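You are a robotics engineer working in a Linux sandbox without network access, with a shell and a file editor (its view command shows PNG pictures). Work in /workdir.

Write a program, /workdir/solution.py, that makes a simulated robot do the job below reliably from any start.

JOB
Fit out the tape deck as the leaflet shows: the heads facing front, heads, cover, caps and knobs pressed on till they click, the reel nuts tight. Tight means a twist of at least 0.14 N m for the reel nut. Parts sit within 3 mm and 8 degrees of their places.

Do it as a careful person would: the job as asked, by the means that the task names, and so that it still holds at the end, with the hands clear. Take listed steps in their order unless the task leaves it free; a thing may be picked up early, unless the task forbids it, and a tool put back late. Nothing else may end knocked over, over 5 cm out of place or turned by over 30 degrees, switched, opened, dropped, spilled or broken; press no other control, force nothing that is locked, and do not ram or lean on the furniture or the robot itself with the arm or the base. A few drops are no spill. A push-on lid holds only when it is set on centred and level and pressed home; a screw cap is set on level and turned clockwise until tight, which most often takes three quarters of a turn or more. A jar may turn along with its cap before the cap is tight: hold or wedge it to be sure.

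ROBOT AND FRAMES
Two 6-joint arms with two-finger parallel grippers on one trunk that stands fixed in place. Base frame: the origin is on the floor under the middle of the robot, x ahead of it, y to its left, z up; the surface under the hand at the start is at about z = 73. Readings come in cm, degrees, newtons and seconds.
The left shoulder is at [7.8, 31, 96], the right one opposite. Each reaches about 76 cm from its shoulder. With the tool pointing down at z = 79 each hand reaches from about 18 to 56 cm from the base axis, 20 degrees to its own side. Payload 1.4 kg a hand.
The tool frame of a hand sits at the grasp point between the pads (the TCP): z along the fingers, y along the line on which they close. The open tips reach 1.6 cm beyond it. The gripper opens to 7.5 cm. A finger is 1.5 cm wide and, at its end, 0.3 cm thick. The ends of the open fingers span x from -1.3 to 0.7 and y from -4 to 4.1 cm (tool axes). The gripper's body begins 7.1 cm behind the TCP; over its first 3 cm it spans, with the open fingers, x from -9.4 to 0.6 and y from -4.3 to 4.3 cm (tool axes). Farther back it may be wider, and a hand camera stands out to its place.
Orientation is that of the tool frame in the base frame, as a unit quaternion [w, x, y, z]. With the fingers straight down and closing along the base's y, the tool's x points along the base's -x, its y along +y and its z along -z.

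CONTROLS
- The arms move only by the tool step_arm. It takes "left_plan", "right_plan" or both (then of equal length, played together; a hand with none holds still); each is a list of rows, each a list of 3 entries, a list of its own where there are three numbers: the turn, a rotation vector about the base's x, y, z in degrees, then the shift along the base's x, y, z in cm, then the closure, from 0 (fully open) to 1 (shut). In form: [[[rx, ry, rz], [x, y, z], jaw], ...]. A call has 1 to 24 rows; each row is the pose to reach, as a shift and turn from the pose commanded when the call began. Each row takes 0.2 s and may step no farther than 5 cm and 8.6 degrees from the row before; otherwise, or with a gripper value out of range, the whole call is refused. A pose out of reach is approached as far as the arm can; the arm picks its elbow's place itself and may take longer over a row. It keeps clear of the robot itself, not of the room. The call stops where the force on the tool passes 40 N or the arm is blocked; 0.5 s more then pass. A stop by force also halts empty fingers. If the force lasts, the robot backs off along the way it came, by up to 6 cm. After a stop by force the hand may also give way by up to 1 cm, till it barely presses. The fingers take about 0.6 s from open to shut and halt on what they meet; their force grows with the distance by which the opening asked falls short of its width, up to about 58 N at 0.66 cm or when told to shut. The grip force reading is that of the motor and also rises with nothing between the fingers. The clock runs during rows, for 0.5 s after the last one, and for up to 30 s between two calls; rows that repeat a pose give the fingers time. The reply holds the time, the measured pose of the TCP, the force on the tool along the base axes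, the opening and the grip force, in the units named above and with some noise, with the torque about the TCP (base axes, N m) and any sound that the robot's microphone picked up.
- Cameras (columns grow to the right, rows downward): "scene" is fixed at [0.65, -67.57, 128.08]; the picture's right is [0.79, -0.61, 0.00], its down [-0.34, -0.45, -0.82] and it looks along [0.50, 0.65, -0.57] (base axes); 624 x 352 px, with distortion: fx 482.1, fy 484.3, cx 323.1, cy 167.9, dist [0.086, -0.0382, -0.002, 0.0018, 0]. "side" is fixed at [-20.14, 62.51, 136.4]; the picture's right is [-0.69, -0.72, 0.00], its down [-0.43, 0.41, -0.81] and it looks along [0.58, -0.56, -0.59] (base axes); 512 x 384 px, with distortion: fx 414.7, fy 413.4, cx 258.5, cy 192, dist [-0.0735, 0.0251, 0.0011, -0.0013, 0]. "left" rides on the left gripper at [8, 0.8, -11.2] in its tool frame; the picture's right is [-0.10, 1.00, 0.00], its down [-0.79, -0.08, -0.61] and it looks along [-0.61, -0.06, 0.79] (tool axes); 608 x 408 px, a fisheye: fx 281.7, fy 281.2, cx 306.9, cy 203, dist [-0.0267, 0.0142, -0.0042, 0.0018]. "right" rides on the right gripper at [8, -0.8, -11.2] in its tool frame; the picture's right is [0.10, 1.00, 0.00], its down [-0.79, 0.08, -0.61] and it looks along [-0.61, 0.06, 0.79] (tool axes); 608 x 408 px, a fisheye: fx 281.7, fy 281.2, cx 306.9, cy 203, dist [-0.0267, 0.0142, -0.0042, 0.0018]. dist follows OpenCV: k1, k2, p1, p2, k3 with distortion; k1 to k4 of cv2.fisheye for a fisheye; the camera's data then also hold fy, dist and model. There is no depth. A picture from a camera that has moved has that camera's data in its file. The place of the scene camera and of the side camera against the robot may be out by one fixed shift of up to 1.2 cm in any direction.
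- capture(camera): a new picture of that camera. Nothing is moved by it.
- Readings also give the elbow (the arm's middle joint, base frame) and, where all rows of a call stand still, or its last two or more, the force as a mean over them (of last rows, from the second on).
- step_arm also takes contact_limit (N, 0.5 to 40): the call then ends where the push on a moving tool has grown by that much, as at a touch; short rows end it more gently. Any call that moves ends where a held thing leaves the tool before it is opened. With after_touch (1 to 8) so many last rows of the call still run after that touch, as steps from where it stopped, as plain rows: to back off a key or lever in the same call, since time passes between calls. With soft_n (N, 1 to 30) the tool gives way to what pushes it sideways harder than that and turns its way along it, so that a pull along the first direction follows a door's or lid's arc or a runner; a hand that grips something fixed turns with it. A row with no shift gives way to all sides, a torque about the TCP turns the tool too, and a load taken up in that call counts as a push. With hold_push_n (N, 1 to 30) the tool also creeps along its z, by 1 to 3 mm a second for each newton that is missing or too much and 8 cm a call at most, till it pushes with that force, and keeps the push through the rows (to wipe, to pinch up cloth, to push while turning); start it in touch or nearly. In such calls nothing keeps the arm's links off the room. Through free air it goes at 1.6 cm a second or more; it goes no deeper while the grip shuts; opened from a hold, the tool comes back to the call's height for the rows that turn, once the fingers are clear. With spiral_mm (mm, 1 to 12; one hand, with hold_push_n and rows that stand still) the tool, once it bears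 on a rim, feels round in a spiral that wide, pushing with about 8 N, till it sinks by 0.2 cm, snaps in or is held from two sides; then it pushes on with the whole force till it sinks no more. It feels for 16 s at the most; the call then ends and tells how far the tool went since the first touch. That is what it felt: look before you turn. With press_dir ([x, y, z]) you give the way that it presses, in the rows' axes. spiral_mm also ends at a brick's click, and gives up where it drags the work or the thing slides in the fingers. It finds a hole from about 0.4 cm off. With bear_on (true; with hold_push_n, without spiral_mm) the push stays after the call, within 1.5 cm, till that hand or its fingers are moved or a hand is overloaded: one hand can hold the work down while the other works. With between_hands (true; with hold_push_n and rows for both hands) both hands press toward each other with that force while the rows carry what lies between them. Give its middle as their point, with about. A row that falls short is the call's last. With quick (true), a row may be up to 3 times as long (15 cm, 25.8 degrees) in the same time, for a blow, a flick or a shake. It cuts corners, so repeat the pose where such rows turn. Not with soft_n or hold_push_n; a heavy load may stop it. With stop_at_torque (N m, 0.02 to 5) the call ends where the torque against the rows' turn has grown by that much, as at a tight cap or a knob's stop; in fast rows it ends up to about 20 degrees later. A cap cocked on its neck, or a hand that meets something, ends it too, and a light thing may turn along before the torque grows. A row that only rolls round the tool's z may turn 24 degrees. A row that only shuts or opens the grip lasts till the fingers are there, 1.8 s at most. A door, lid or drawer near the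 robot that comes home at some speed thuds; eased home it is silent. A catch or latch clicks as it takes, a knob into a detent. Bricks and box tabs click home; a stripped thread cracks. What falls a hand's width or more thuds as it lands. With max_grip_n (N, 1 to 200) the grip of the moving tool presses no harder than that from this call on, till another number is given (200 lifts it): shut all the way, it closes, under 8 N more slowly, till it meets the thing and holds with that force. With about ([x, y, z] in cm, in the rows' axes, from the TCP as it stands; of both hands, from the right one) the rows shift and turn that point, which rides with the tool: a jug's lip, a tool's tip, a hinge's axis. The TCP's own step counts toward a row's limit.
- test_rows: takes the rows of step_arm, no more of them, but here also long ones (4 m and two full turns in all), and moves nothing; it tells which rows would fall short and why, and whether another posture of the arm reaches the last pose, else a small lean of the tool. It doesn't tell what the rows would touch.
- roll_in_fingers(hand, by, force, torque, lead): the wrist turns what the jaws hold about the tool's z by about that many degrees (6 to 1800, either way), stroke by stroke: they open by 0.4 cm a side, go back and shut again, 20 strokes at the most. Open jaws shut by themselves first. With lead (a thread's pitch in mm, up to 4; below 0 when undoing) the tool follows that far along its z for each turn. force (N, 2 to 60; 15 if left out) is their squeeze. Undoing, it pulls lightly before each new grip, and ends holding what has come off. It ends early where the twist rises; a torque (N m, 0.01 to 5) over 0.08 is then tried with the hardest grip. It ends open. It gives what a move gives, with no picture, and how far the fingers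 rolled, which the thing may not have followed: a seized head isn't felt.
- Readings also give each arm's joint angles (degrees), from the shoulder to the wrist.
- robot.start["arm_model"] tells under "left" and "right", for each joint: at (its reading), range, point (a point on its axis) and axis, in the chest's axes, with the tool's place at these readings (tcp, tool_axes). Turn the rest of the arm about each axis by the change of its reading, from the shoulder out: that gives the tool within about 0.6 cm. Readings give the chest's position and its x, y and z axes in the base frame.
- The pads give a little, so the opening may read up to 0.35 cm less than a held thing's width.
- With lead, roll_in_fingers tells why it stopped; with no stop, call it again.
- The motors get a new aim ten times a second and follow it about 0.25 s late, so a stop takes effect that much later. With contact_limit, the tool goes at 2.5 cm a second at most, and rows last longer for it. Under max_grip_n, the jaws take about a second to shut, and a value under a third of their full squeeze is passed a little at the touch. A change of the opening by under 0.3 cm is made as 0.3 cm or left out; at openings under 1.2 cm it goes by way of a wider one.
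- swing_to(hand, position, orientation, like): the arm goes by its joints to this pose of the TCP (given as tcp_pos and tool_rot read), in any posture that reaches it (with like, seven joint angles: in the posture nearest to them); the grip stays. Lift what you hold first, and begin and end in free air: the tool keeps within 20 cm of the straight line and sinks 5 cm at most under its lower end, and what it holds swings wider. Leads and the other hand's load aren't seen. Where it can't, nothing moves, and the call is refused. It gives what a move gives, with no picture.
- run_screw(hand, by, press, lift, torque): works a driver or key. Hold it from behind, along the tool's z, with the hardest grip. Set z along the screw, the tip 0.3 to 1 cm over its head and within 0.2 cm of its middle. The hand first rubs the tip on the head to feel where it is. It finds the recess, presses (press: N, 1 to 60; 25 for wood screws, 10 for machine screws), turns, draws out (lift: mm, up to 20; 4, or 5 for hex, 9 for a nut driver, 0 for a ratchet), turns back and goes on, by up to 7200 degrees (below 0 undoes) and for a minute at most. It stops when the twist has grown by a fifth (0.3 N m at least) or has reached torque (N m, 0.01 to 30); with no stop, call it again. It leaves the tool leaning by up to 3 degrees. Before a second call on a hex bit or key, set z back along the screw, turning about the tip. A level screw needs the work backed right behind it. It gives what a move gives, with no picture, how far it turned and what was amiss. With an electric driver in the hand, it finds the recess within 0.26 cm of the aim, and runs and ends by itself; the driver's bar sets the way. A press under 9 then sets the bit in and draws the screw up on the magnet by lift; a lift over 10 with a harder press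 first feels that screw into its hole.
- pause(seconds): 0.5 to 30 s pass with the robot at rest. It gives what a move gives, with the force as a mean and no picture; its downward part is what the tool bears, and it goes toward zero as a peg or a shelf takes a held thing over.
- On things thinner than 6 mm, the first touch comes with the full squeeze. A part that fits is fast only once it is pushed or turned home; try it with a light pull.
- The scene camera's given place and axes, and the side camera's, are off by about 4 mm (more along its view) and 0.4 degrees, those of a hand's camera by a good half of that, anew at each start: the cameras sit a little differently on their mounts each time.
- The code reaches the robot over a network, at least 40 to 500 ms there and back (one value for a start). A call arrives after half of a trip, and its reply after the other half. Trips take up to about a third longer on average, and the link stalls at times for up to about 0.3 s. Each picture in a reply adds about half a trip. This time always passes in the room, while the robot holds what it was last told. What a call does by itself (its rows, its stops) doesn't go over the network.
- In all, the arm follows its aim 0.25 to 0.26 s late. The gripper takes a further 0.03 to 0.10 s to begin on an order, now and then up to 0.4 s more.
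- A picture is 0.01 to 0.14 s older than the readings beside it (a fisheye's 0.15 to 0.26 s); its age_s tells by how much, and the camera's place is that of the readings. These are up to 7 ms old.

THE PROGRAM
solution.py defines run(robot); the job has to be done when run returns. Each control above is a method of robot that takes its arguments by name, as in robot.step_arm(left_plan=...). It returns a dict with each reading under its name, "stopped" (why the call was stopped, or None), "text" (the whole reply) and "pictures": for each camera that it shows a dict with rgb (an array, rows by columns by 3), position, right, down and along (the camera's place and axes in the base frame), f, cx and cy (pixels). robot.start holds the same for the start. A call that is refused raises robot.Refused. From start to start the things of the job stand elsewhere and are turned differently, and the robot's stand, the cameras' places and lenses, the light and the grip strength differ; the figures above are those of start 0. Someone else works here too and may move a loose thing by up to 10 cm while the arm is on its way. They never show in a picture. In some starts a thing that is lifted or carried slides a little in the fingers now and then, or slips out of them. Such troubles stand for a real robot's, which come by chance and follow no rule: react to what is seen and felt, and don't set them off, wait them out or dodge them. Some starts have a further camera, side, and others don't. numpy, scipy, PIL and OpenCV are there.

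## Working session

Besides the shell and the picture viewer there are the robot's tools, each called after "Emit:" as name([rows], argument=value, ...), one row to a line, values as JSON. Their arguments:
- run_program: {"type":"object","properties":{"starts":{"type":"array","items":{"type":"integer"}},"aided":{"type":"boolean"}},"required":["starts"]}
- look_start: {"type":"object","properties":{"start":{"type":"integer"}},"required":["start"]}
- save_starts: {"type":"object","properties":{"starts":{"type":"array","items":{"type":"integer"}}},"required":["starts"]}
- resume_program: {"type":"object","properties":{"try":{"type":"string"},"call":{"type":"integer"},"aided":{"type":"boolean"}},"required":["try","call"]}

Start 0 reads:
time: 0.0
left_tcp_pos: [27.42, 44.13, 97.59]
left_tool_rot: [0.0, -0.003, 1.0, 0.004]
left_ft_force: [-0.3, -0.1, 0.7]
left_wrist_torque: [-0.02, -0.01, -0.02]
left_gripper_width: 7.5
left_grip_force: 0.0
left_joint angles: [-28.5, 4.6, 0.0, 100.8, 74.4, 90.4, -28.2]
left_elbow: [9.6, 32.0, 122.3]
right_tcp_pos: [29.12, -16.28, 103.1]
right_tool_rot: [0.0, -0.003, 1.0, 0.003]
right_ft_force: [-0.3, -0.5, -0.4]
right_wrist_torque: [0.01, 0.0, 0.03]
right_gripper_width: 7.5
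right_grip_force: 0.0
right_joint angles: [26.3, 8.6, 0.0, 83.6, 87.6, 89.7, 26.1]
right_elbow: [11.3, -27.4, 122.11]
chest position: [-0.0, 0.01, 95.99]
chest axes: [[1.0, 0.0, 0.0], [0.0, 1.0, 0.0], [0.0, 0.0, 1.0]]
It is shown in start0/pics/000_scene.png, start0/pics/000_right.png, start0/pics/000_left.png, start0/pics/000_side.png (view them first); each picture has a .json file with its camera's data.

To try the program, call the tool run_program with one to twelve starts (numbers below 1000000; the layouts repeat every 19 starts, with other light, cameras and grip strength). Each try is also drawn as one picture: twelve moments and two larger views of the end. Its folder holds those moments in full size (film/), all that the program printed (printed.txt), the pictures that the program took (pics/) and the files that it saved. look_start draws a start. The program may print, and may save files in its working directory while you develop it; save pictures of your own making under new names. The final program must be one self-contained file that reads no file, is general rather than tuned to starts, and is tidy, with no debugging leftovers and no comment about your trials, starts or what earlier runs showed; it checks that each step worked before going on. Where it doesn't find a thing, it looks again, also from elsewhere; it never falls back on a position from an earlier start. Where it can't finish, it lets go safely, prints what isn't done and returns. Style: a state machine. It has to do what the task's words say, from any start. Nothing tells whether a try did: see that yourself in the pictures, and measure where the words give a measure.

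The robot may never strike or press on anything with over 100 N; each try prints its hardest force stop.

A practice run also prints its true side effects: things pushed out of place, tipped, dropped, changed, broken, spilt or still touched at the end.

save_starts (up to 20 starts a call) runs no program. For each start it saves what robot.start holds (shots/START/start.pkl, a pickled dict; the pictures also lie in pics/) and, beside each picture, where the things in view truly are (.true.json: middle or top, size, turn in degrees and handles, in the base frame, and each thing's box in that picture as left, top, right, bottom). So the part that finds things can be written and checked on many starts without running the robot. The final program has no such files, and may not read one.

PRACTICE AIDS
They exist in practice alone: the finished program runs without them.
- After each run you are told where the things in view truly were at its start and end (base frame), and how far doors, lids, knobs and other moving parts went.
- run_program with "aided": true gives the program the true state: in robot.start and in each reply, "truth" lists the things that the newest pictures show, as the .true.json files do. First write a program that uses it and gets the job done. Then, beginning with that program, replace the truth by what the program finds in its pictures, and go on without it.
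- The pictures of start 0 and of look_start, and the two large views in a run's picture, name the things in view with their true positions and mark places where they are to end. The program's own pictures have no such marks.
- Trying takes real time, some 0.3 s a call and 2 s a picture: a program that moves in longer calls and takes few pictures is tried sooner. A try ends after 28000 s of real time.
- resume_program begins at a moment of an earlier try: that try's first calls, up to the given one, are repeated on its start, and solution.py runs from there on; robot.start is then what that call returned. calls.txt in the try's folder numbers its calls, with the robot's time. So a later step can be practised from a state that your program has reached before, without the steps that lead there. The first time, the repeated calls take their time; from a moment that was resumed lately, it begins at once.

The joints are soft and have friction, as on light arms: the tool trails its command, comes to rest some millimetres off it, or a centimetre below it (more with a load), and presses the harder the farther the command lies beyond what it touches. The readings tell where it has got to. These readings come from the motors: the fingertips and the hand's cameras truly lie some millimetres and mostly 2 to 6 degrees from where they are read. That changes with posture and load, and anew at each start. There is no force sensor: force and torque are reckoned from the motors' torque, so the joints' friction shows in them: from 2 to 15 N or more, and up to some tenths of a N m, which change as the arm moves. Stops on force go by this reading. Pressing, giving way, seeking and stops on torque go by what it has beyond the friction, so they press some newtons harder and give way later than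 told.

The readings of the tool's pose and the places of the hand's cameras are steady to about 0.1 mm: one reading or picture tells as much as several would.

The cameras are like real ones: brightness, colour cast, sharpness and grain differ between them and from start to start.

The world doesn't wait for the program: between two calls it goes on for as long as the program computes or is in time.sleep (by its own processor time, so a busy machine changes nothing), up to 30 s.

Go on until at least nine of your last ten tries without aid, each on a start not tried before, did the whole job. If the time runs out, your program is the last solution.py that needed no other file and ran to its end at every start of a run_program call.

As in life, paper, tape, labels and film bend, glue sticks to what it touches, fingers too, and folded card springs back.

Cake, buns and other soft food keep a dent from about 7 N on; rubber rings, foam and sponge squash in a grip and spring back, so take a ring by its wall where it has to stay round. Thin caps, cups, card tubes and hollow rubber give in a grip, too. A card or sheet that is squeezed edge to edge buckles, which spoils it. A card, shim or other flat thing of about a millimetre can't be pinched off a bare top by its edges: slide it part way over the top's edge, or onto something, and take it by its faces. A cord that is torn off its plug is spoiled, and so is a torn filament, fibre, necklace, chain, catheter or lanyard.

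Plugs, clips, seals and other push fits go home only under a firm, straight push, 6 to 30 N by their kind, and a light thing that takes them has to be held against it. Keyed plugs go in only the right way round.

```bash
cd /workdir; ls -laR . | head -50; nproc; free -g; python3 -c "import cv2, scipy, numpy; print(cv2.__version__, scipy.__version__, numpy.__version__)"; pip list 2>/dev/null
```

```text
.:
total 16
drwxr-xr-x  4 agent agent 4096 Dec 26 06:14 .
drwxr-xr-x 22 root  root  4096 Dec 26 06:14 ..
drwxr-xr-x  2 agent agent 4096 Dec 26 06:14 pics
drwxr-xr-x  3 agent agent 4096 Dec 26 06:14 start0

./pics:
total 8
drwxr-xr-x 2 agent agent 4096 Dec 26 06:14 .
drwxr-xr-x 4 agent agent 4096 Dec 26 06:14 ..

./start0:
total 12
drwxr-xr-x 3 agent agent 4096 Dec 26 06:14 .
drwxr-xr-x 4 agent agent 4096 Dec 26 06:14 ..
drwxr-xr-x 2 agent agent 4096 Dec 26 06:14 pics

./start0/pics:
total 1368
drwxr-xr-x 2 agent agent   4096 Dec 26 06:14 .
drwxr-xr-x 3 agent agent   4096 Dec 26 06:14 ..
-rw-r--r-- 1 agent agent    273 Jan  1  1970 000_left.json
-rw-r--r-- 1 agent agent 381427 Jan  1  1970 000_left.png
-rw-r--r-- 1 agent agent    274 Jan  1  1970 000_right.json
-rw-r--r-- 1 agent agent 395637 Jan  1  1970 000_right.png
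-rw-r--r-- 1 agent agent    271 Jan  1  1970 000_scene.json
-rw-r--r-- 1 agent agent 310652 Jan  1  1970 000_scene.png
-rw-r--r-- 1 agent agent    275 Jan  1  1970 000_side.json
-rw-r--r-- 1 agent agent 281563 Jan  1  1970 000_side.png
2
               total        used        free      shared  buff/cache   available
Mem:               3           0           3           0           0           3
Swap:              0           0           0
4.12.0 1.16.1 2.3.5
```

View /workdir/start0/pics/000_scene.png

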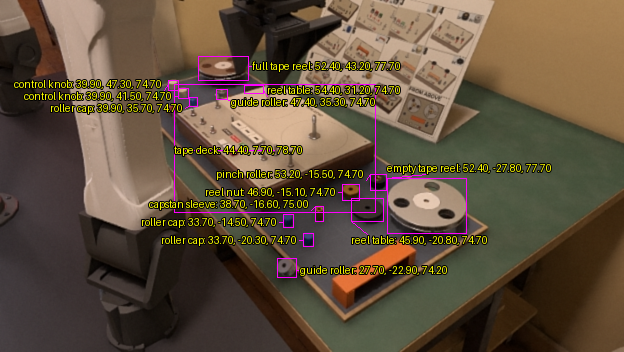

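View /workdir/start0/pics/000_right.png

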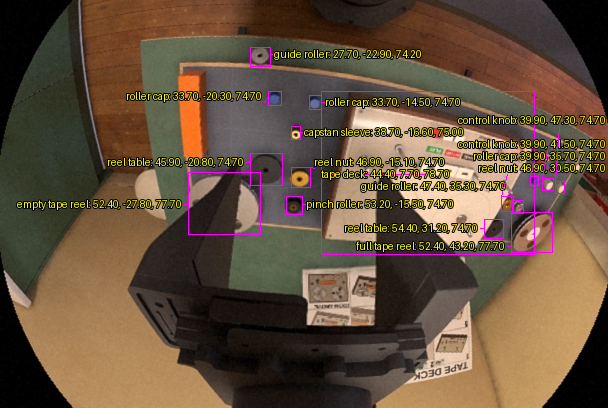

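View /workdir/start0/pics/000_left.png

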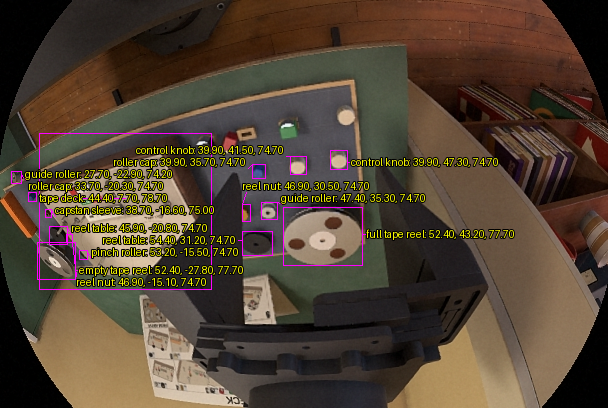

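View /workdir/start0/pics/000_side.png

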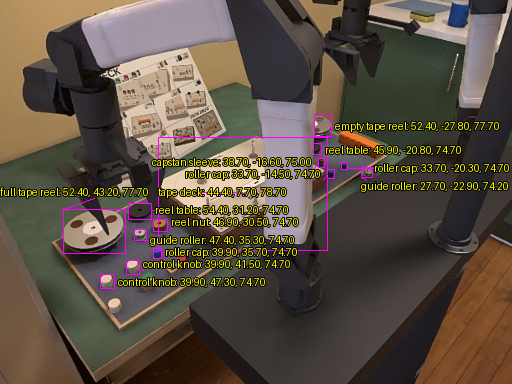

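Emit:
save_starts(starts=[0,1,2,3,4,5,6,7,8,9,10,11,12,13,14,15,16,17,18])

```text
shots/0: start.pkl, pics/000_scene.true.json, pics/000_right.true.json, pics/000_left.true.json, pics/000_side.true.json
shots/1: start.pkl, pics/000_scene.true.json, pics/000_right.true.json, pics/000_left.true.json, pics/000_side.true.json
shots/2: start.pkl, pics/000_scene.true.json, pics/000_right.true.json, pics/000_left.true.json, pics/000_side.true.json
shots/3: start.pkl, pics/000_scene.true.json, pics/000_right.true.json, pics/000_left.true.json, pics/000_side.true.json
shots/4: start.pkl, pics/000_scene.true.json, pics/000_right.true.json, pics/000_left.true.json, pics/000_side.true.json
shots/5: start.pkl, pics/000_scene.true.json, pics/000_right.true.json, pics/000_left.true.json, pics/000_side.true.json
shots/6: start.pkl, pics/000_scene.true.json, pics/000_right.true.json, pics/000_left.true.json, pics/000_side.true.json
shots/7: start.pkl, pics/000_scene.true.json, pics/000_right.true.json, pics/000_left.true.json, pics/000_side.true.json
shots/8: start.pkl, pics/000_scene.true.json, pics/000_right.true.json, pics/000_left.true.json, pics/000_side.true.json
shots/9: start.pkl, pics/000_scene.true.json, pics/000_right.true.json, pics/000_left.true.json, pics/000_side.true.json
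shots/10: start.pkl, pics/000_scene.true.json, pics/000_right.true.json, pics/000_left.true.json, pics/000_side.true.json
shots/11: start.pkl, pics/000_scene.true.json, pics/000_right.true.json, pics/000_left.true.json, pics/000_side.true.json
shots/12: start.pkl, pics/000_scene.true.json, pics/000_right.true.json, pics/000_left.true.json, pics/000_side.true.json
shots/13: start.pkl, pics/000_scene.true.json, pics/000_right.true.json, pics/000_left.true.json, pics/000_side.true.json
shots/14: start.pkl, pics/000_scene.true.json, pics/000_right.true.json, pics/000_left.true.json, pics/000_side.true.json
shots/15: start.pkl, pics/000_scene.true.json, pics/000_right.true.json, pics/000_left.true.json, pics/000_side.true.json
shots/16: start.pkl, pics/000_scene.true.json, pics/000_right.true.json, pics/000_left.true.json, pics/000_side.true.json
shots/17: start.pkl, pics/000_scene.true.json, pics/000_right.true.json, pics/000_left.true.json, pics/000_side.true.json
shots/18: start.pkl, pics/000_scene.true.json, pics/000_right.true.json, pics/000_left.true.json, pics/000_side.true.json
```

```bash
cd /workdir; ls -R shots/0 shots/1; python3 - <<'E'
import pickle,json
d=pickle.load(open('shots/0/start.pkl','rb'))
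for k,v in d.items():
    if k=='pictures':
        for c,p in v.items():
            print(c,{a:(b if a!='rgb' else b.shape) for a,b in p.items()})
    else: print(k,v)
for c in ['scene','right','left','side']:
    print(c)
    t=json.load(open(f'shots/0/pics/000_{c}.true.json'))
    if isinstance(t,list):
        for x in t: print(x)
    else: print(t)
E
```

```text
shots/0:
pics
start.pkl

shots/0/pics:
000_left.json
000_left.png
000_left.true.json
000_right.json
000_right.png
000_right.true.json
000_scene.json
000_scene.png
000_scene.true.json
000_side.json
000_side.png
000_side.true.json

shots/1:
pics
start.pkl

shots/1/pics:
000_left.json
000_left.png
000_left.true.json
000_right.json
000_right.png
000_right.true.json
000_scene.json
000_scene.png
000_scene.true.json
000_side.json
000_side.png
000_side.true.json
stopped None
text time: 0.0
left_tcp_pos: [27.42, 44.13, 97.59]
left_tool_rot: [0.0, -0.003, 1.0, 0.004]
left_ft_force: [-0.3, -0.1, 0.7]
left_wrist_torque: [-0.02, -0.01, -0.02]
left_gripper_width: 7.5
left_grip_force: 0.0
left_joint angles: [-28.5, 4.6, 0.0, 100.8, 74.4, 90.4, -28.2]
left_elbow: [9.6, 32.0, 122.3]
right_tcp_pos: [29.12, -16.28, 103.1]
right_tool_rot: [0.0, -0.003, 1.0, 0.003]
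right_ft_force: [-0.3, -0.5, -0.4]
right_wrist_torque: [0.01, 0.0, 0.03]
right_gripper_width: 7.5
right_grip_force: 0.0
right_joint angles: [26.3, 8.6, 0.0, 83.6, 87.6, 89.7, 26.1]
right_elbow: [11.3, -27.4, 122.11]
chest position: [-0.0, 0.01, 95.99]
chest axes: [[1.0, 0.0, 0.0], [0.0, 1.0, 0.0], [0.0, 0.0, 1.0]]
time 0.0
left_tcp_pos [27.42, 44.13, 97.59]
left_tool_rot [0.0, -0.003, 1.0, 0.004]
left_ft_force [-0.3, -0.1, 0.7]
left_wrist_torque [-0.02, -0.01, -0.02]
left_gripper_width 7.5
left_grip_force 0.0
left_joint angles [-28.5, 4.6, 0.0, 100.8, 74.4, 90.4, -28.2]
left_elbow [9.6, 32.0, 122.3]
right_tcp_pos [29.12, -16.28, 103.1]
right_tool_rot [0.0, -0.003, 1.0, 0.003]
right_ft_force [-0.3, -0.5, -0.4]
right_wrist_torque [0.01, 0.0, 0.03]
right_gripper_width 7.5
right_grip_force 0.0
right_joint angles [26.3, 8.6, 0.0, 83.6, 87.6, 89.7, 26.1]
right_elbow [11.3, -27.4, 122.11]
chest position [-0.0, 0.01, 95.99]
chest axes [[1.0, 0.0, 0.0], [0.0, 1.0, 0.0], [0.0, 0.0, 1.0]]
scene {'position': array([  0.65, -67.57, 128.08]), 'right': array([ 0.7938, -0.6082,  0.    ]), 'down': array([-0.3447, -0.4498, -0.824 ]), 'along': array([ 0.5012,  0.654 , -0.5666]), 'f': 482.1, 'cx': 323.1, 'cy': 167.9, 'fy': 484.3, 'dist': array([ 0.086 , -0.0382, -0.002 ,  0.0018,  0.    ]), 'model': 'radial', 'age_s': 0.074, 'rgb': (352, 624, 3)}
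right {'position': array([ 21.26, -17.14, 114.32]), 'right': array([-0.1032,  0.9946,  0.0084]), 'down': array([0.7869, 0.0765, 0.6123]), 'along': array([ 0.6083,  0.0697, -0.7906]), 'f': 281.7, 'cx': 306.9, 'cy': 203.0, 'fy': 281.2, 'dist': array([-0.0267,  0.0142, -0.0042,  0.0018]), 'model': 'fisheye', 'age_s': 0.171, 'rgb': (408, 608, 3)}
left {'position': array([ 19.36,  44.78, 108.74]), 'right': array([0.0911, 0.9957, 0.0108]), 'down': array([ 0.7879, -0.0788,  0.6107]), 'along': array([ 0.609 , -0.0472, -0.7917]), 'f': 281.7, 'cx': 306.9, 'cy': 203.0, 'fy': 281.2, 'dist': array([-0.0267,  0.0142, -0.0042,  0.0018]), 'model': 'fisheye', 'age_s': 0.231, 'rgb': (408, 608, 3)}
side {'position': array([-20.14,  62.51, 136.4 ]), 'right': array([-0.6901, -0.7237,  0.    ]), 'down': array([-0.4267,  0.4069, -0.8077]), 'along': array([ 0.5845, -0.5574, -0.5897]), 'f': 414.7, 'cx': 258.5, 'cy': 192.0, 'fy': 413.4, 'dist': array([-0.0735,  0.0251,  0.0011, -0.0013,  0.    ]), 'model': 'radial', 'age_s': 0.12, 'rgb': (384, 512, 3)}
arm_model {'left': {'at': [-28.48, 4.57, 0.0, 100.77, 74.38, 90.45, -28.15], 'range': [[-148.0, 173.0], [-88.0, 118.0], [0.0, 0.0], [2.0, 175.0], [-88.0, 88.0], [2.0, 178.0], [-118.0, 118.0]], 'point': [[6.0, 30.0, -4.09], [7.76, 30.95, 0.0], [7.76, 30.95, 0.0], [9.61, 31.95, 26.32], [31.77, 43.98, 25.62], [35.27, 45.88, 18.24], [31.8, 44.03, 14.69]], 'axis': [[0.0, 0.0, -1.0], [-0.4768, 0.879, 0.0], [0.0, 0.0, 0.0], [-0.4768, 0.879, 0.0], [-0.4768, 0.879, 0.0], [0.879, 0.4768, 0.0048], [-0.0005, -0.0091, 1.0]], 'slides': [False, False, False, False, False, False, False], 'tcp': [27.41, 44.12, 1.59], 'tool_axes': [[-1.0, -0.0057, -0.0006], [-0.0057, 0.9999, 0.0091], [0.0005, 0.0091, -1.0]]}, 'right': {'at': [26.34, 8.63, 0.0, 83.6, 87.58, 89.68, 26.05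], 'range': [[-148.0, 173.0], [-88.0, 118.0], [0.0, 0.0], [2.0, 175.0], [-88.0, 88.0], [2.0, 178.0], [-118.0, 118.0]], 'point': [[6.0, -30.0, -4.09], [7.79, -29.11, 0.0], [7.79, -29.11, 0.0], [11.34, -27.35, 26.1], [33.49, -16.39, 31.14], [37.06, -14.63, 23.75], [33.52, -16.36, 20.21]], 'axis': [[0.0, 0.0, 1.0], [-0.4437, 0.8962, 0.0], [0.0, 0.0, 0.0], [-0.4437, 0.8962, 0.0], [-0.4437, 0.8962, 0.0], [-0.8962, -0.4437, -0.0033], [0.0005, 0.0064, -1.0]], 'slides': [False, False, False, False, False, False, False], 'tcp': [29.12, -16.29, 7.11], 'tool_axes': [[-1.0, -0.005, -0.0005], [-0.005, 1.0, 0.0064], [0.0005, 0.0064, -1.0]]}}
scene
{'time_s': 0.0, 'things': [{'name': 'tape deck', 'centre': [44.4, 7.7, 78.7], 'size': [35.2, 26.2, 9.7], 'yaw': -90.0, 'tilt': 0, 'foot_top_z': [73.9, 83.6], 'box': [174, 84, 375, 212]}, {'name': 'reel table', 'centre': [54.4, 31.2, 74.7], 'size': [5.4, 5.4, 1.6], 'yaw': -90.0, 'tilt': 0, 'foot_top_z': [73.9, 75.5], 'box': [244, 85, 263, 93]}, {'name': 'full tape reel', 'centre': [52.4, 43.2, 77.7], 'size': [12.7, 12.1, 1.2], 'yaw': -90.0, 'tilt': 0, 'foot_top_z': [77.1, 78.3], 'box': [198, 56, 248, 80]}, {'name': 'reel table', 'centre': [45.9, -20.8, 74.7], 'size': [5.4, 5.4, 1.6], 'yaw': 85.0, 'tilt': 0, 'foot_top_z': [73.9, 75.5], 'box': [351, 198, 383, 221]}, {'name': 'empty tape reel', 'centre': [52.4, -27.8, 77.7], 'size': [12.7, 12.1, 1.2], 'yaw': -90.0, 'tilt': 0, 'foot_top_z': [77.1, 78.3], 'box': [387, 178, 466, 233]}, {'name': 'guide roller', 'centre': [47.4, 35.3, 74.7], 'size': [2.4, 2.4, 1.6], 'yaw': 56.0, 'tilt': 0, 'foot_top_z': [73.9, 75.5], 'box': [216, 89, 227, 99]}, {'name': 'guide roller', 'centre': [27.7, -22.9, 74.2], 'size': [2.4, 2.4, 1.6], 'yaw': -114.0, 'tilt': 28, 'foot_top_z': [72.8, 75.7], 'box': [277, 258, 296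, 277]}, {'name': 'pinch roller', 'centre': [53.2, -15.5, 74.7], 'size': [3.0, 3.0, 1.6], 'yaw': 0.0, 'tilt': 0, 'foot_top_z': [73.9, 75.5], 'box': [370, 174, 386, 190]}, {'name': 'capstan sleeve', 'centre': [38.7, -16.6, 75.0], 'size': [1.4, 1.4, 2.2], 'yaw': 85.0, 'tilt': 0, 'foot_top_z': [73.9, 76.1], 'box': [315, 206, 323, 221]}, {'name': 'reel nut', 'centre': [46.9, 30.5, 74.7], 'size': [3.0, 3.0, 1.7], 'yaw': -90.0, 'tilt': 0, 'foot_top_z': [73.9, 75.6]}, {'name': 'reel nut', 'centre': [46.9, -15.1, 74.7], 'size': [3.0, 3.0, 1.7], 'yaw': -90.0, 'tilt': 0, 'foot_top_z': [73.9, 75.6], 'box': [342, 184, 359, 200]}, {'name': 'roller cap', 'centre': [39.9, 35.7, 74.7], 'size': [1.6, 1.6, 1.6], 'yaw': -90.0, 'tilt': 0, 'foot_top_z': [73.9, 75.5], 'box': [189, 97, 197, 106]}, {'name': 'roller cap', 'centre': [33.7, -14.5, 74.7], 'size': [1.6, 1.6, 1.6], 'yaw': -90.0, 'tilt': 0, 'foot_top_z': [73.9, 75.5], 'box': [283, 214, 293, 227]}, {'name': 'roller cap', 'centre': [33.7, -20.3, 74.7], 'size': [1.6, 1.6, 1.6], 'yaw': -90.0, 'tilt': 0, 'foot_top_z': [73.9, 75.5], 'box': [303, 233, 313, 246]}, {'name': 'control knob', 'centre': [39.9, 41.5, 74.7], 'size': [2.2, 2.2, 1.7], 'yaw': -90.0, 'tilt': 0, 'foot_top_z': [73.9, 75.6], 'box': [178, 88, 188, 98]}, {'name': 'control knob', 'centre': [39.9, 47.3, 74.7], 'size': [2.2, 2.2, 1.7], 'yaw': -90.0, 'tilt': 0, 'foot_top_z': [73.9, 75.6], 'box': [168, 80, 178, 90]}]}
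right
{'time_s': 0.0, 'things': [{'name': 'tape deck', 'centre': [44.4, 7.7, 78.7], 'size': [35.2, 26.2, 9.7], 'yaw': -90.0, 'tilt': 0, 'foot_top_z': [73.9, 83.6], 'box': [321, 91, 534, 254]}, {'name': 'reel table', 'centre': [54.4, 31.2, 74.7], 'size': [5.4, 5.4, 1.6], 'yaw': -90.0, 'tilt': 0, 'foot_top_z': [73.9, 75.5], 'box': [484, 219, 503, 238]}, {'name': 'full tape reel', 'centre': [52.4, 43.2, 77.7], 'size': [12.7, 12.1, 1.2], 'yaw': -90.0, 'tilt': 0, 'foot_top_z': [77.1, 78.3], 'box': [511, 212, 552, 252]}, {'name': 'reel table', 'centre': [45.9, -20.8, 74.7], 'size': [5.4, 5.4, 1.6], 'yaw': 85.0, 'tilt': 0, 'foot_top_z': [73.9, 75.5], 'box': [250, 153, 282, 185]}, {'name': 'empty tape reel', 'centre': [52.4, -27.8, 77.7], 'size': [12.7, 12.1, 1.2], 'yaw': -90.0, 'tilt': 0, 'foot_top_z': [77.1, 78.3], 'box': [188, 172, 260, 234]}, {'name': 'guide roller', 'centre': [47.4, 35.3, 74.7], 'size': [2.4, 2.4, 1.6], 'yaw': 56.0, 'tilt': 0, 'foot_top_z': [73.9, 75.5], 'box': [512, 200, 523, 213]}, {'name': 'guide roller', 'centre': [27.7, -22.9, 74.2], 'size': [2.4, 2.4, 1.6], 'yaw': -114.0, 'tilt': 28, 'foot_top_z': [72.8, 75.7], 'box': [250, 47, 270, 66]}, {'name': 'pinch roller', 'centre': [53.2, -15.5, 74.7], 'size': [3.0, 3.0, 1.6], 'yaw': 0.0, 'tilt': 0, 'foot_top_z': [73.9, 75.5], 'box': [286, 196, 302, 214]}, {'name': 'capstan sleeve', 'centre': [38.7, -16.6, 75.0], 'size': [1.4, 1.4, 2.2], 'yaw': 85.0, 'tilt': 0, 'foot_top_z': [73.9, 76.1], 'box': [291, 126, 300, 139]}, {'name': 'reel nut', 'centre': [46.9, 30.5, 74.7], 'size': [3.0, 3.0, 1.7], 'yaw': -90.0, 'tilt': 0, 'foot_top_z': [73.9, 75.6], 'box': [501, 196, 513, 211]}, {'name': 'reel nut', 'centre': [46.9, -15.1, 74.7], 'size': [3.0, 3.0, 1.7], 'yaw': -90.0, 'tilt': 0, 'foot_top_z': [73.9, 75.6], 'box': [291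, 167, 310, 187]}, {'name': 'roller cap', 'centre': [39.9, 35.7, 74.7], 'size': [1.6, 1.6, 1.6], 'yaw': -90.0, 'tilt': 0, 'foot_top_z': [73.9, 75.5], 'box': [530, 176, 538, 185]}, {'name': 'roller cap', 'centre': [33.7, -14.5, 74.7], 'size': [1.6, 1.6, 1.6], 'yaw': -90.0, 'tilt': 0, 'foot_top_z': [73.9, 75.5], 'box': [309, 95, 321, 109]}, {'name': 'roller cap', 'centre': [33.7, -20.3, 74.7], 'size': [1.6, 1.6, 1.6], 'yaw': -90.0, 'tilt': 0, 'foot_top_z': [73.9, 75.5], 'box': [268, 91, 281, 105]}, {'name': 'control knob', 'centre': [39.9, 41.5, 74.7], 'size': [2.2, 2.2, 1.7], 'yaw': -90.0, 'tilt': 0, 'foot_top_z': [73.9, 75.6], 'box': [542, 178, 553, 190]}, {'name': 'control knob', 'centre': [39.9, 47.3, 74.7], 'size': [2.2, 2.2, 1.7], 'yaw': -90.0, 'tilt': 0, 'foot_top_z': [73.9, 75.6], 'box': [555, 181, 564, 193]}]}
left
{'time_s': 0.0, 'things': [{'name': 'tape deck', 'centre': [44.4, 7.7, 78.7], 'size': [35.2, 26.2, 9.7], 'yaw': -90.0, 'tilt': 0, 'foot_top_z': [73.9, 83.6], 'box': [39, 133, 211, 289]}, {'name': 'reel table', 'centre': [54.4, 31.2, 74.7], 'size': [5.4, 5.4, 1.6], 'yaw': -90.0, 'tilt': 0, 'foot_top_z': [73.9, 75.5], 'box': [242, 231, 272, 255]}, {'name': 'full tape reel', 'centre': [52.4, 43.2, 77.7], 'size': [12.7, 12.1, 1.2], 'yaw': -90.0, 'tilt': 0, 'foot_top_z': [77.1, 78.3], 'box': [283, 207, 362, 265]}, {'name': 'reel table', 'centre': [45.9, -20.8, 74.7], 'size': [5.4, 5.4, 1.6], 'yaw': 85.0, 'tilt': 0, 'foot_top_z': [73.9, 75.5], 'box': [49, 226, 67, 244]}, {'name': 'empty tape reel', 'centre': [52.4, -27.8, 77.7], 'size': [12.7, 12.1, 1.2], 'yaw': -90.0, 'tilt': 0, 'foot_top_z': [77.1, 78.3], 'box': [37, 242, 75, 279]}, {'name': 'guide roller', 'centre': [47.4, 35.3, 74.7], 'size': [2.4, 2.4, 1.6], 'yaw': 56.0, 'tilt': 0, 'foot_top_z': [73.9, 75.5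], 'box': [261, 202, 277, 219]}, {'name': 'guide roller', 'centre': [27.7, -22.9, 74.2], 'size': [2.4, 2.4, 1.6], 'yaw': -114.0, 'tilt': 28, 'foot_top_z': [72.8, 75.7], 'box': [11, 171, 21, 183]}, {'name': 'pinch roller', 'centre': [53.2, -15.5, 74.7], 'size': [3.0, 3.0, 1.6], 'yaw': 0.0, 'tilt': 0, 'foot_top_z': [73.9, 75.5], 'box': [79, 250, 87, 259]}, {'name': 'capstan sleeve', 'centre': [38.7, -16.6, 75.0], 'size': [1.4, 1.4, 2.2], 'yaw': 85.0, 'tilt': 0, 'foot_top_z': [73.9, 76.1], 'box': [45, 209, 51, 217]}, {'name': 'reel nut', 'centre': [46.9, 30.5, 74.7], 'size': [3.0, 3.0, 1.7], 'yaw': -90.0, 'tilt': 0, 'foot_top_z': [73.9, 75.6], 'box': [242, 204, 250, 221]}, {'name': 'reel nut', 'centre': [46.9, -15.1, 74.7], 'size': [3.0, 3.0, 1.7], 'yaw': -90.0, 'tilt': 0, 'foot_top_z': [73.9, 75.6], 'box': [66, 234, 72, 242]}, {'name': 'roller cap', 'centre': [39.9, 35.7, 74.7], 'size': [1.6, 1.6, 1.6], 'yaw': -90.0, 'tilt': 0, 'foot_top_z': [73.9, 75.5], 'box': [252, 164, 265, 178]}, {'name': 'roller cap', 'centre': [33.7, -14.5, 74.7], 'size': [1.6, 1.6, 1.6], 'yaw': -90.0, 'tilt': 0, 'foot_top_z': [73.9, 75.5]}, {'name': 'roller cap', 'centre': [33.7, -20.3, 74.7], 'size': [1.6, 1.6, 1.6], 'yaw': -90.0, 'tilt': 0, 'foot_top_z': [73.9, 75.5], 'box': [28, 192, 36, 201]}, {'name': 'control knob', 'centre': [39.9, 41.5, 74.7], 'size': [2.2, 2.2, 1.7], 'yaw': -90.0, 'tilt': 0, 'foot_top_z': [73.9, 75.6], 'box': [290, 156, 306, 174]}, {'name': 'control knob', 'centre': [39.9, 47.3, 74.7], 'size': [2.2, 2.2, 1.7], 'yaw': -90.0, 'tilt': 0, 'foot_top_z': [73.9, 75.6], 'box': [330, 150, 347, 169]}]}
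side
{'time_s': 0.0, 'things': [{'name': 'tape deck', 'centre': [44.4, 7.7, 78.7], 'size': [35.2, 26.2, 9.7], 'yaw': -90.0, 'tilt': 0, 'foot_top_z': [73.9, 83.6], 'box': [158, 137, 327, 250]}, {'name': 'reel table', 'centre': [54.4, 31.2, 74.7], 'size': [5.4, 5.4, 1.6], 'yaw': -90.0, 'tilt': 0, 'foot_top_z': [73.9, 75.5], 'box': [128, 203, 151, 219]}, {'name': 'full tape reel', 'centre': [52.4, 43.2, 77.7], 'size': [12.7, 12.1, 1.2], 'yaw': -90.0, 'tilt': 0, 'foot_top_z': [77.1, 78.3], 'box': [63, 209, 125, 253]}, {'name': 'reel table', 'centre': [45.9, -20.8, 74.7], 'size': [5.4, 5.4, 1.6], 'yaw': 85.0, 'tilt': 0, 'foot_top_z': [73.9, 75.5], 'box': [313, 143, 321, 154]}, {'name': 'empty tape reel', 'centre': [52.4, -27.8, 77.7], 'size': [12.7, 12.1, 1.2], 'yaw': -90.0, 'tilt': 0, 'foot_top_z': [77.1, 78.3], 'box': [314, 115, 331, 136]}, {'name': 'guide roller', 'centre': [47.4, 35.3, 74.7], 'size': [2.4, 2.4, 1.6], 'yaw': 56.0, 'tilt': 0, 'foot_top_z': [73.9, 75.5], 'box': [134, 229, 146, 240]}, {'name': 'guide roller', 'centre': [27.7, -22.9, 74.2], 'size': [2.4, 2.4, 1.6], 'yaw': -114.0, 'tilt': 28, 'foot_top_z': [72.8, 75.7], 'box': [361, 167, 372, 177]}, {'name': 'pinch roller', 'centre': [53.2, -15.5, 74.7], 'size': [3.0, 3.0, 1.6], 'yaw': 0.0, 'tilt': 0, 'foot_top_z': [73.9, 75.5]}, {'name': 'capstan sleeve', 'centre': [38.7, -16.6, 75.0], 'size': [1.4, 1.4, 2.2], 'yaw': 85.0, 'tilt': 0, 'foot_top_z': [73.9, 76.1], 'box': [318, 158, 324, 167]}, {'name': 'reel nut', 'centre': [46.9, 30.5, 74.7], 'size': [3.0, 3.0, 1.7], 'yaw': -90.0, 'tilt': 0, 'foot_top_z': [73.9, 75.6], 'box': [153, 219, 167, 231]}, {'name': 'reel nut', 'centre': [46.9, -15.1, 74.7], 'size': [3.0, 3.0, 1.7], 'yaw': -90.0, 'tilt': 0, 'foot_top_z': [73.9, 75.6]}, {'name': 'roller cap', 'centre': [39.9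, 35.7, 74.7], 'size': [1.6, 1.6, 1.6], 'yaw': -90.0, 'tilt': 0, 'foot_top_z': [73.9, 75.5], 'box': [153, 248, 161, 258]}, {'name': 'roller cap', 'centre': [33.7, -14.5, 74.7], 'size': [1.6, 1.6, 1.6], 'yaw': -90.0, 'tilt': 0, 'foot_top_z': [73.9, 75.5], 'box': [327, 169, 334, 178]}, {'name': 'roller cap', 'centre': [33.7, -20.3, 74.7], 'size': [1.6, 1.6, 1.6], 'yaw': -90.0, 'tilt': 0, 'foot_top_z': [73.9, 75.5], 'box': [341, 162, 347, 169]}, {'name': 'control knob', 'centre': [39.9, 41.5, 74.7], 'size': [2.2, 2.2, 1.7], 'yaw': -90.0, 'tilt': 0, 'foot_top_z': [73.9, 75.6], 'box': [126, 260, 139, 274]}, {'name': 'control knob', 'centre': [39.9, 47.3, 74.7], 'size': [2.2, 2.2, 1.7], 'yaw': -90.0, 'tilt': 0, 'foot_top_z': [73.9, 75.6], 'box': [100, 274, 114, 288]}]}
```

```bash
cd /workdir; mkdir -p v; python3 - <<'E'
import cv2, numpy as np, pickle
ims=[]
for s in range(4):
    d=pickle.load(open(f'shots/{s}/start.pkl','rb'))
    im=d['pictures']['scene']['rgb'][:,:,::-1]
    ims.append(im)
im=np.vstack([np.hstack(ims[:2]),np.hstack(ims[2:])])
cv2.imwrite('v/a.png',cv2.resize(im,None,fx=1.5,fy=1.5,interpolation=cv2.INTER_CUBIC))
E
```

```text
(no output)
```

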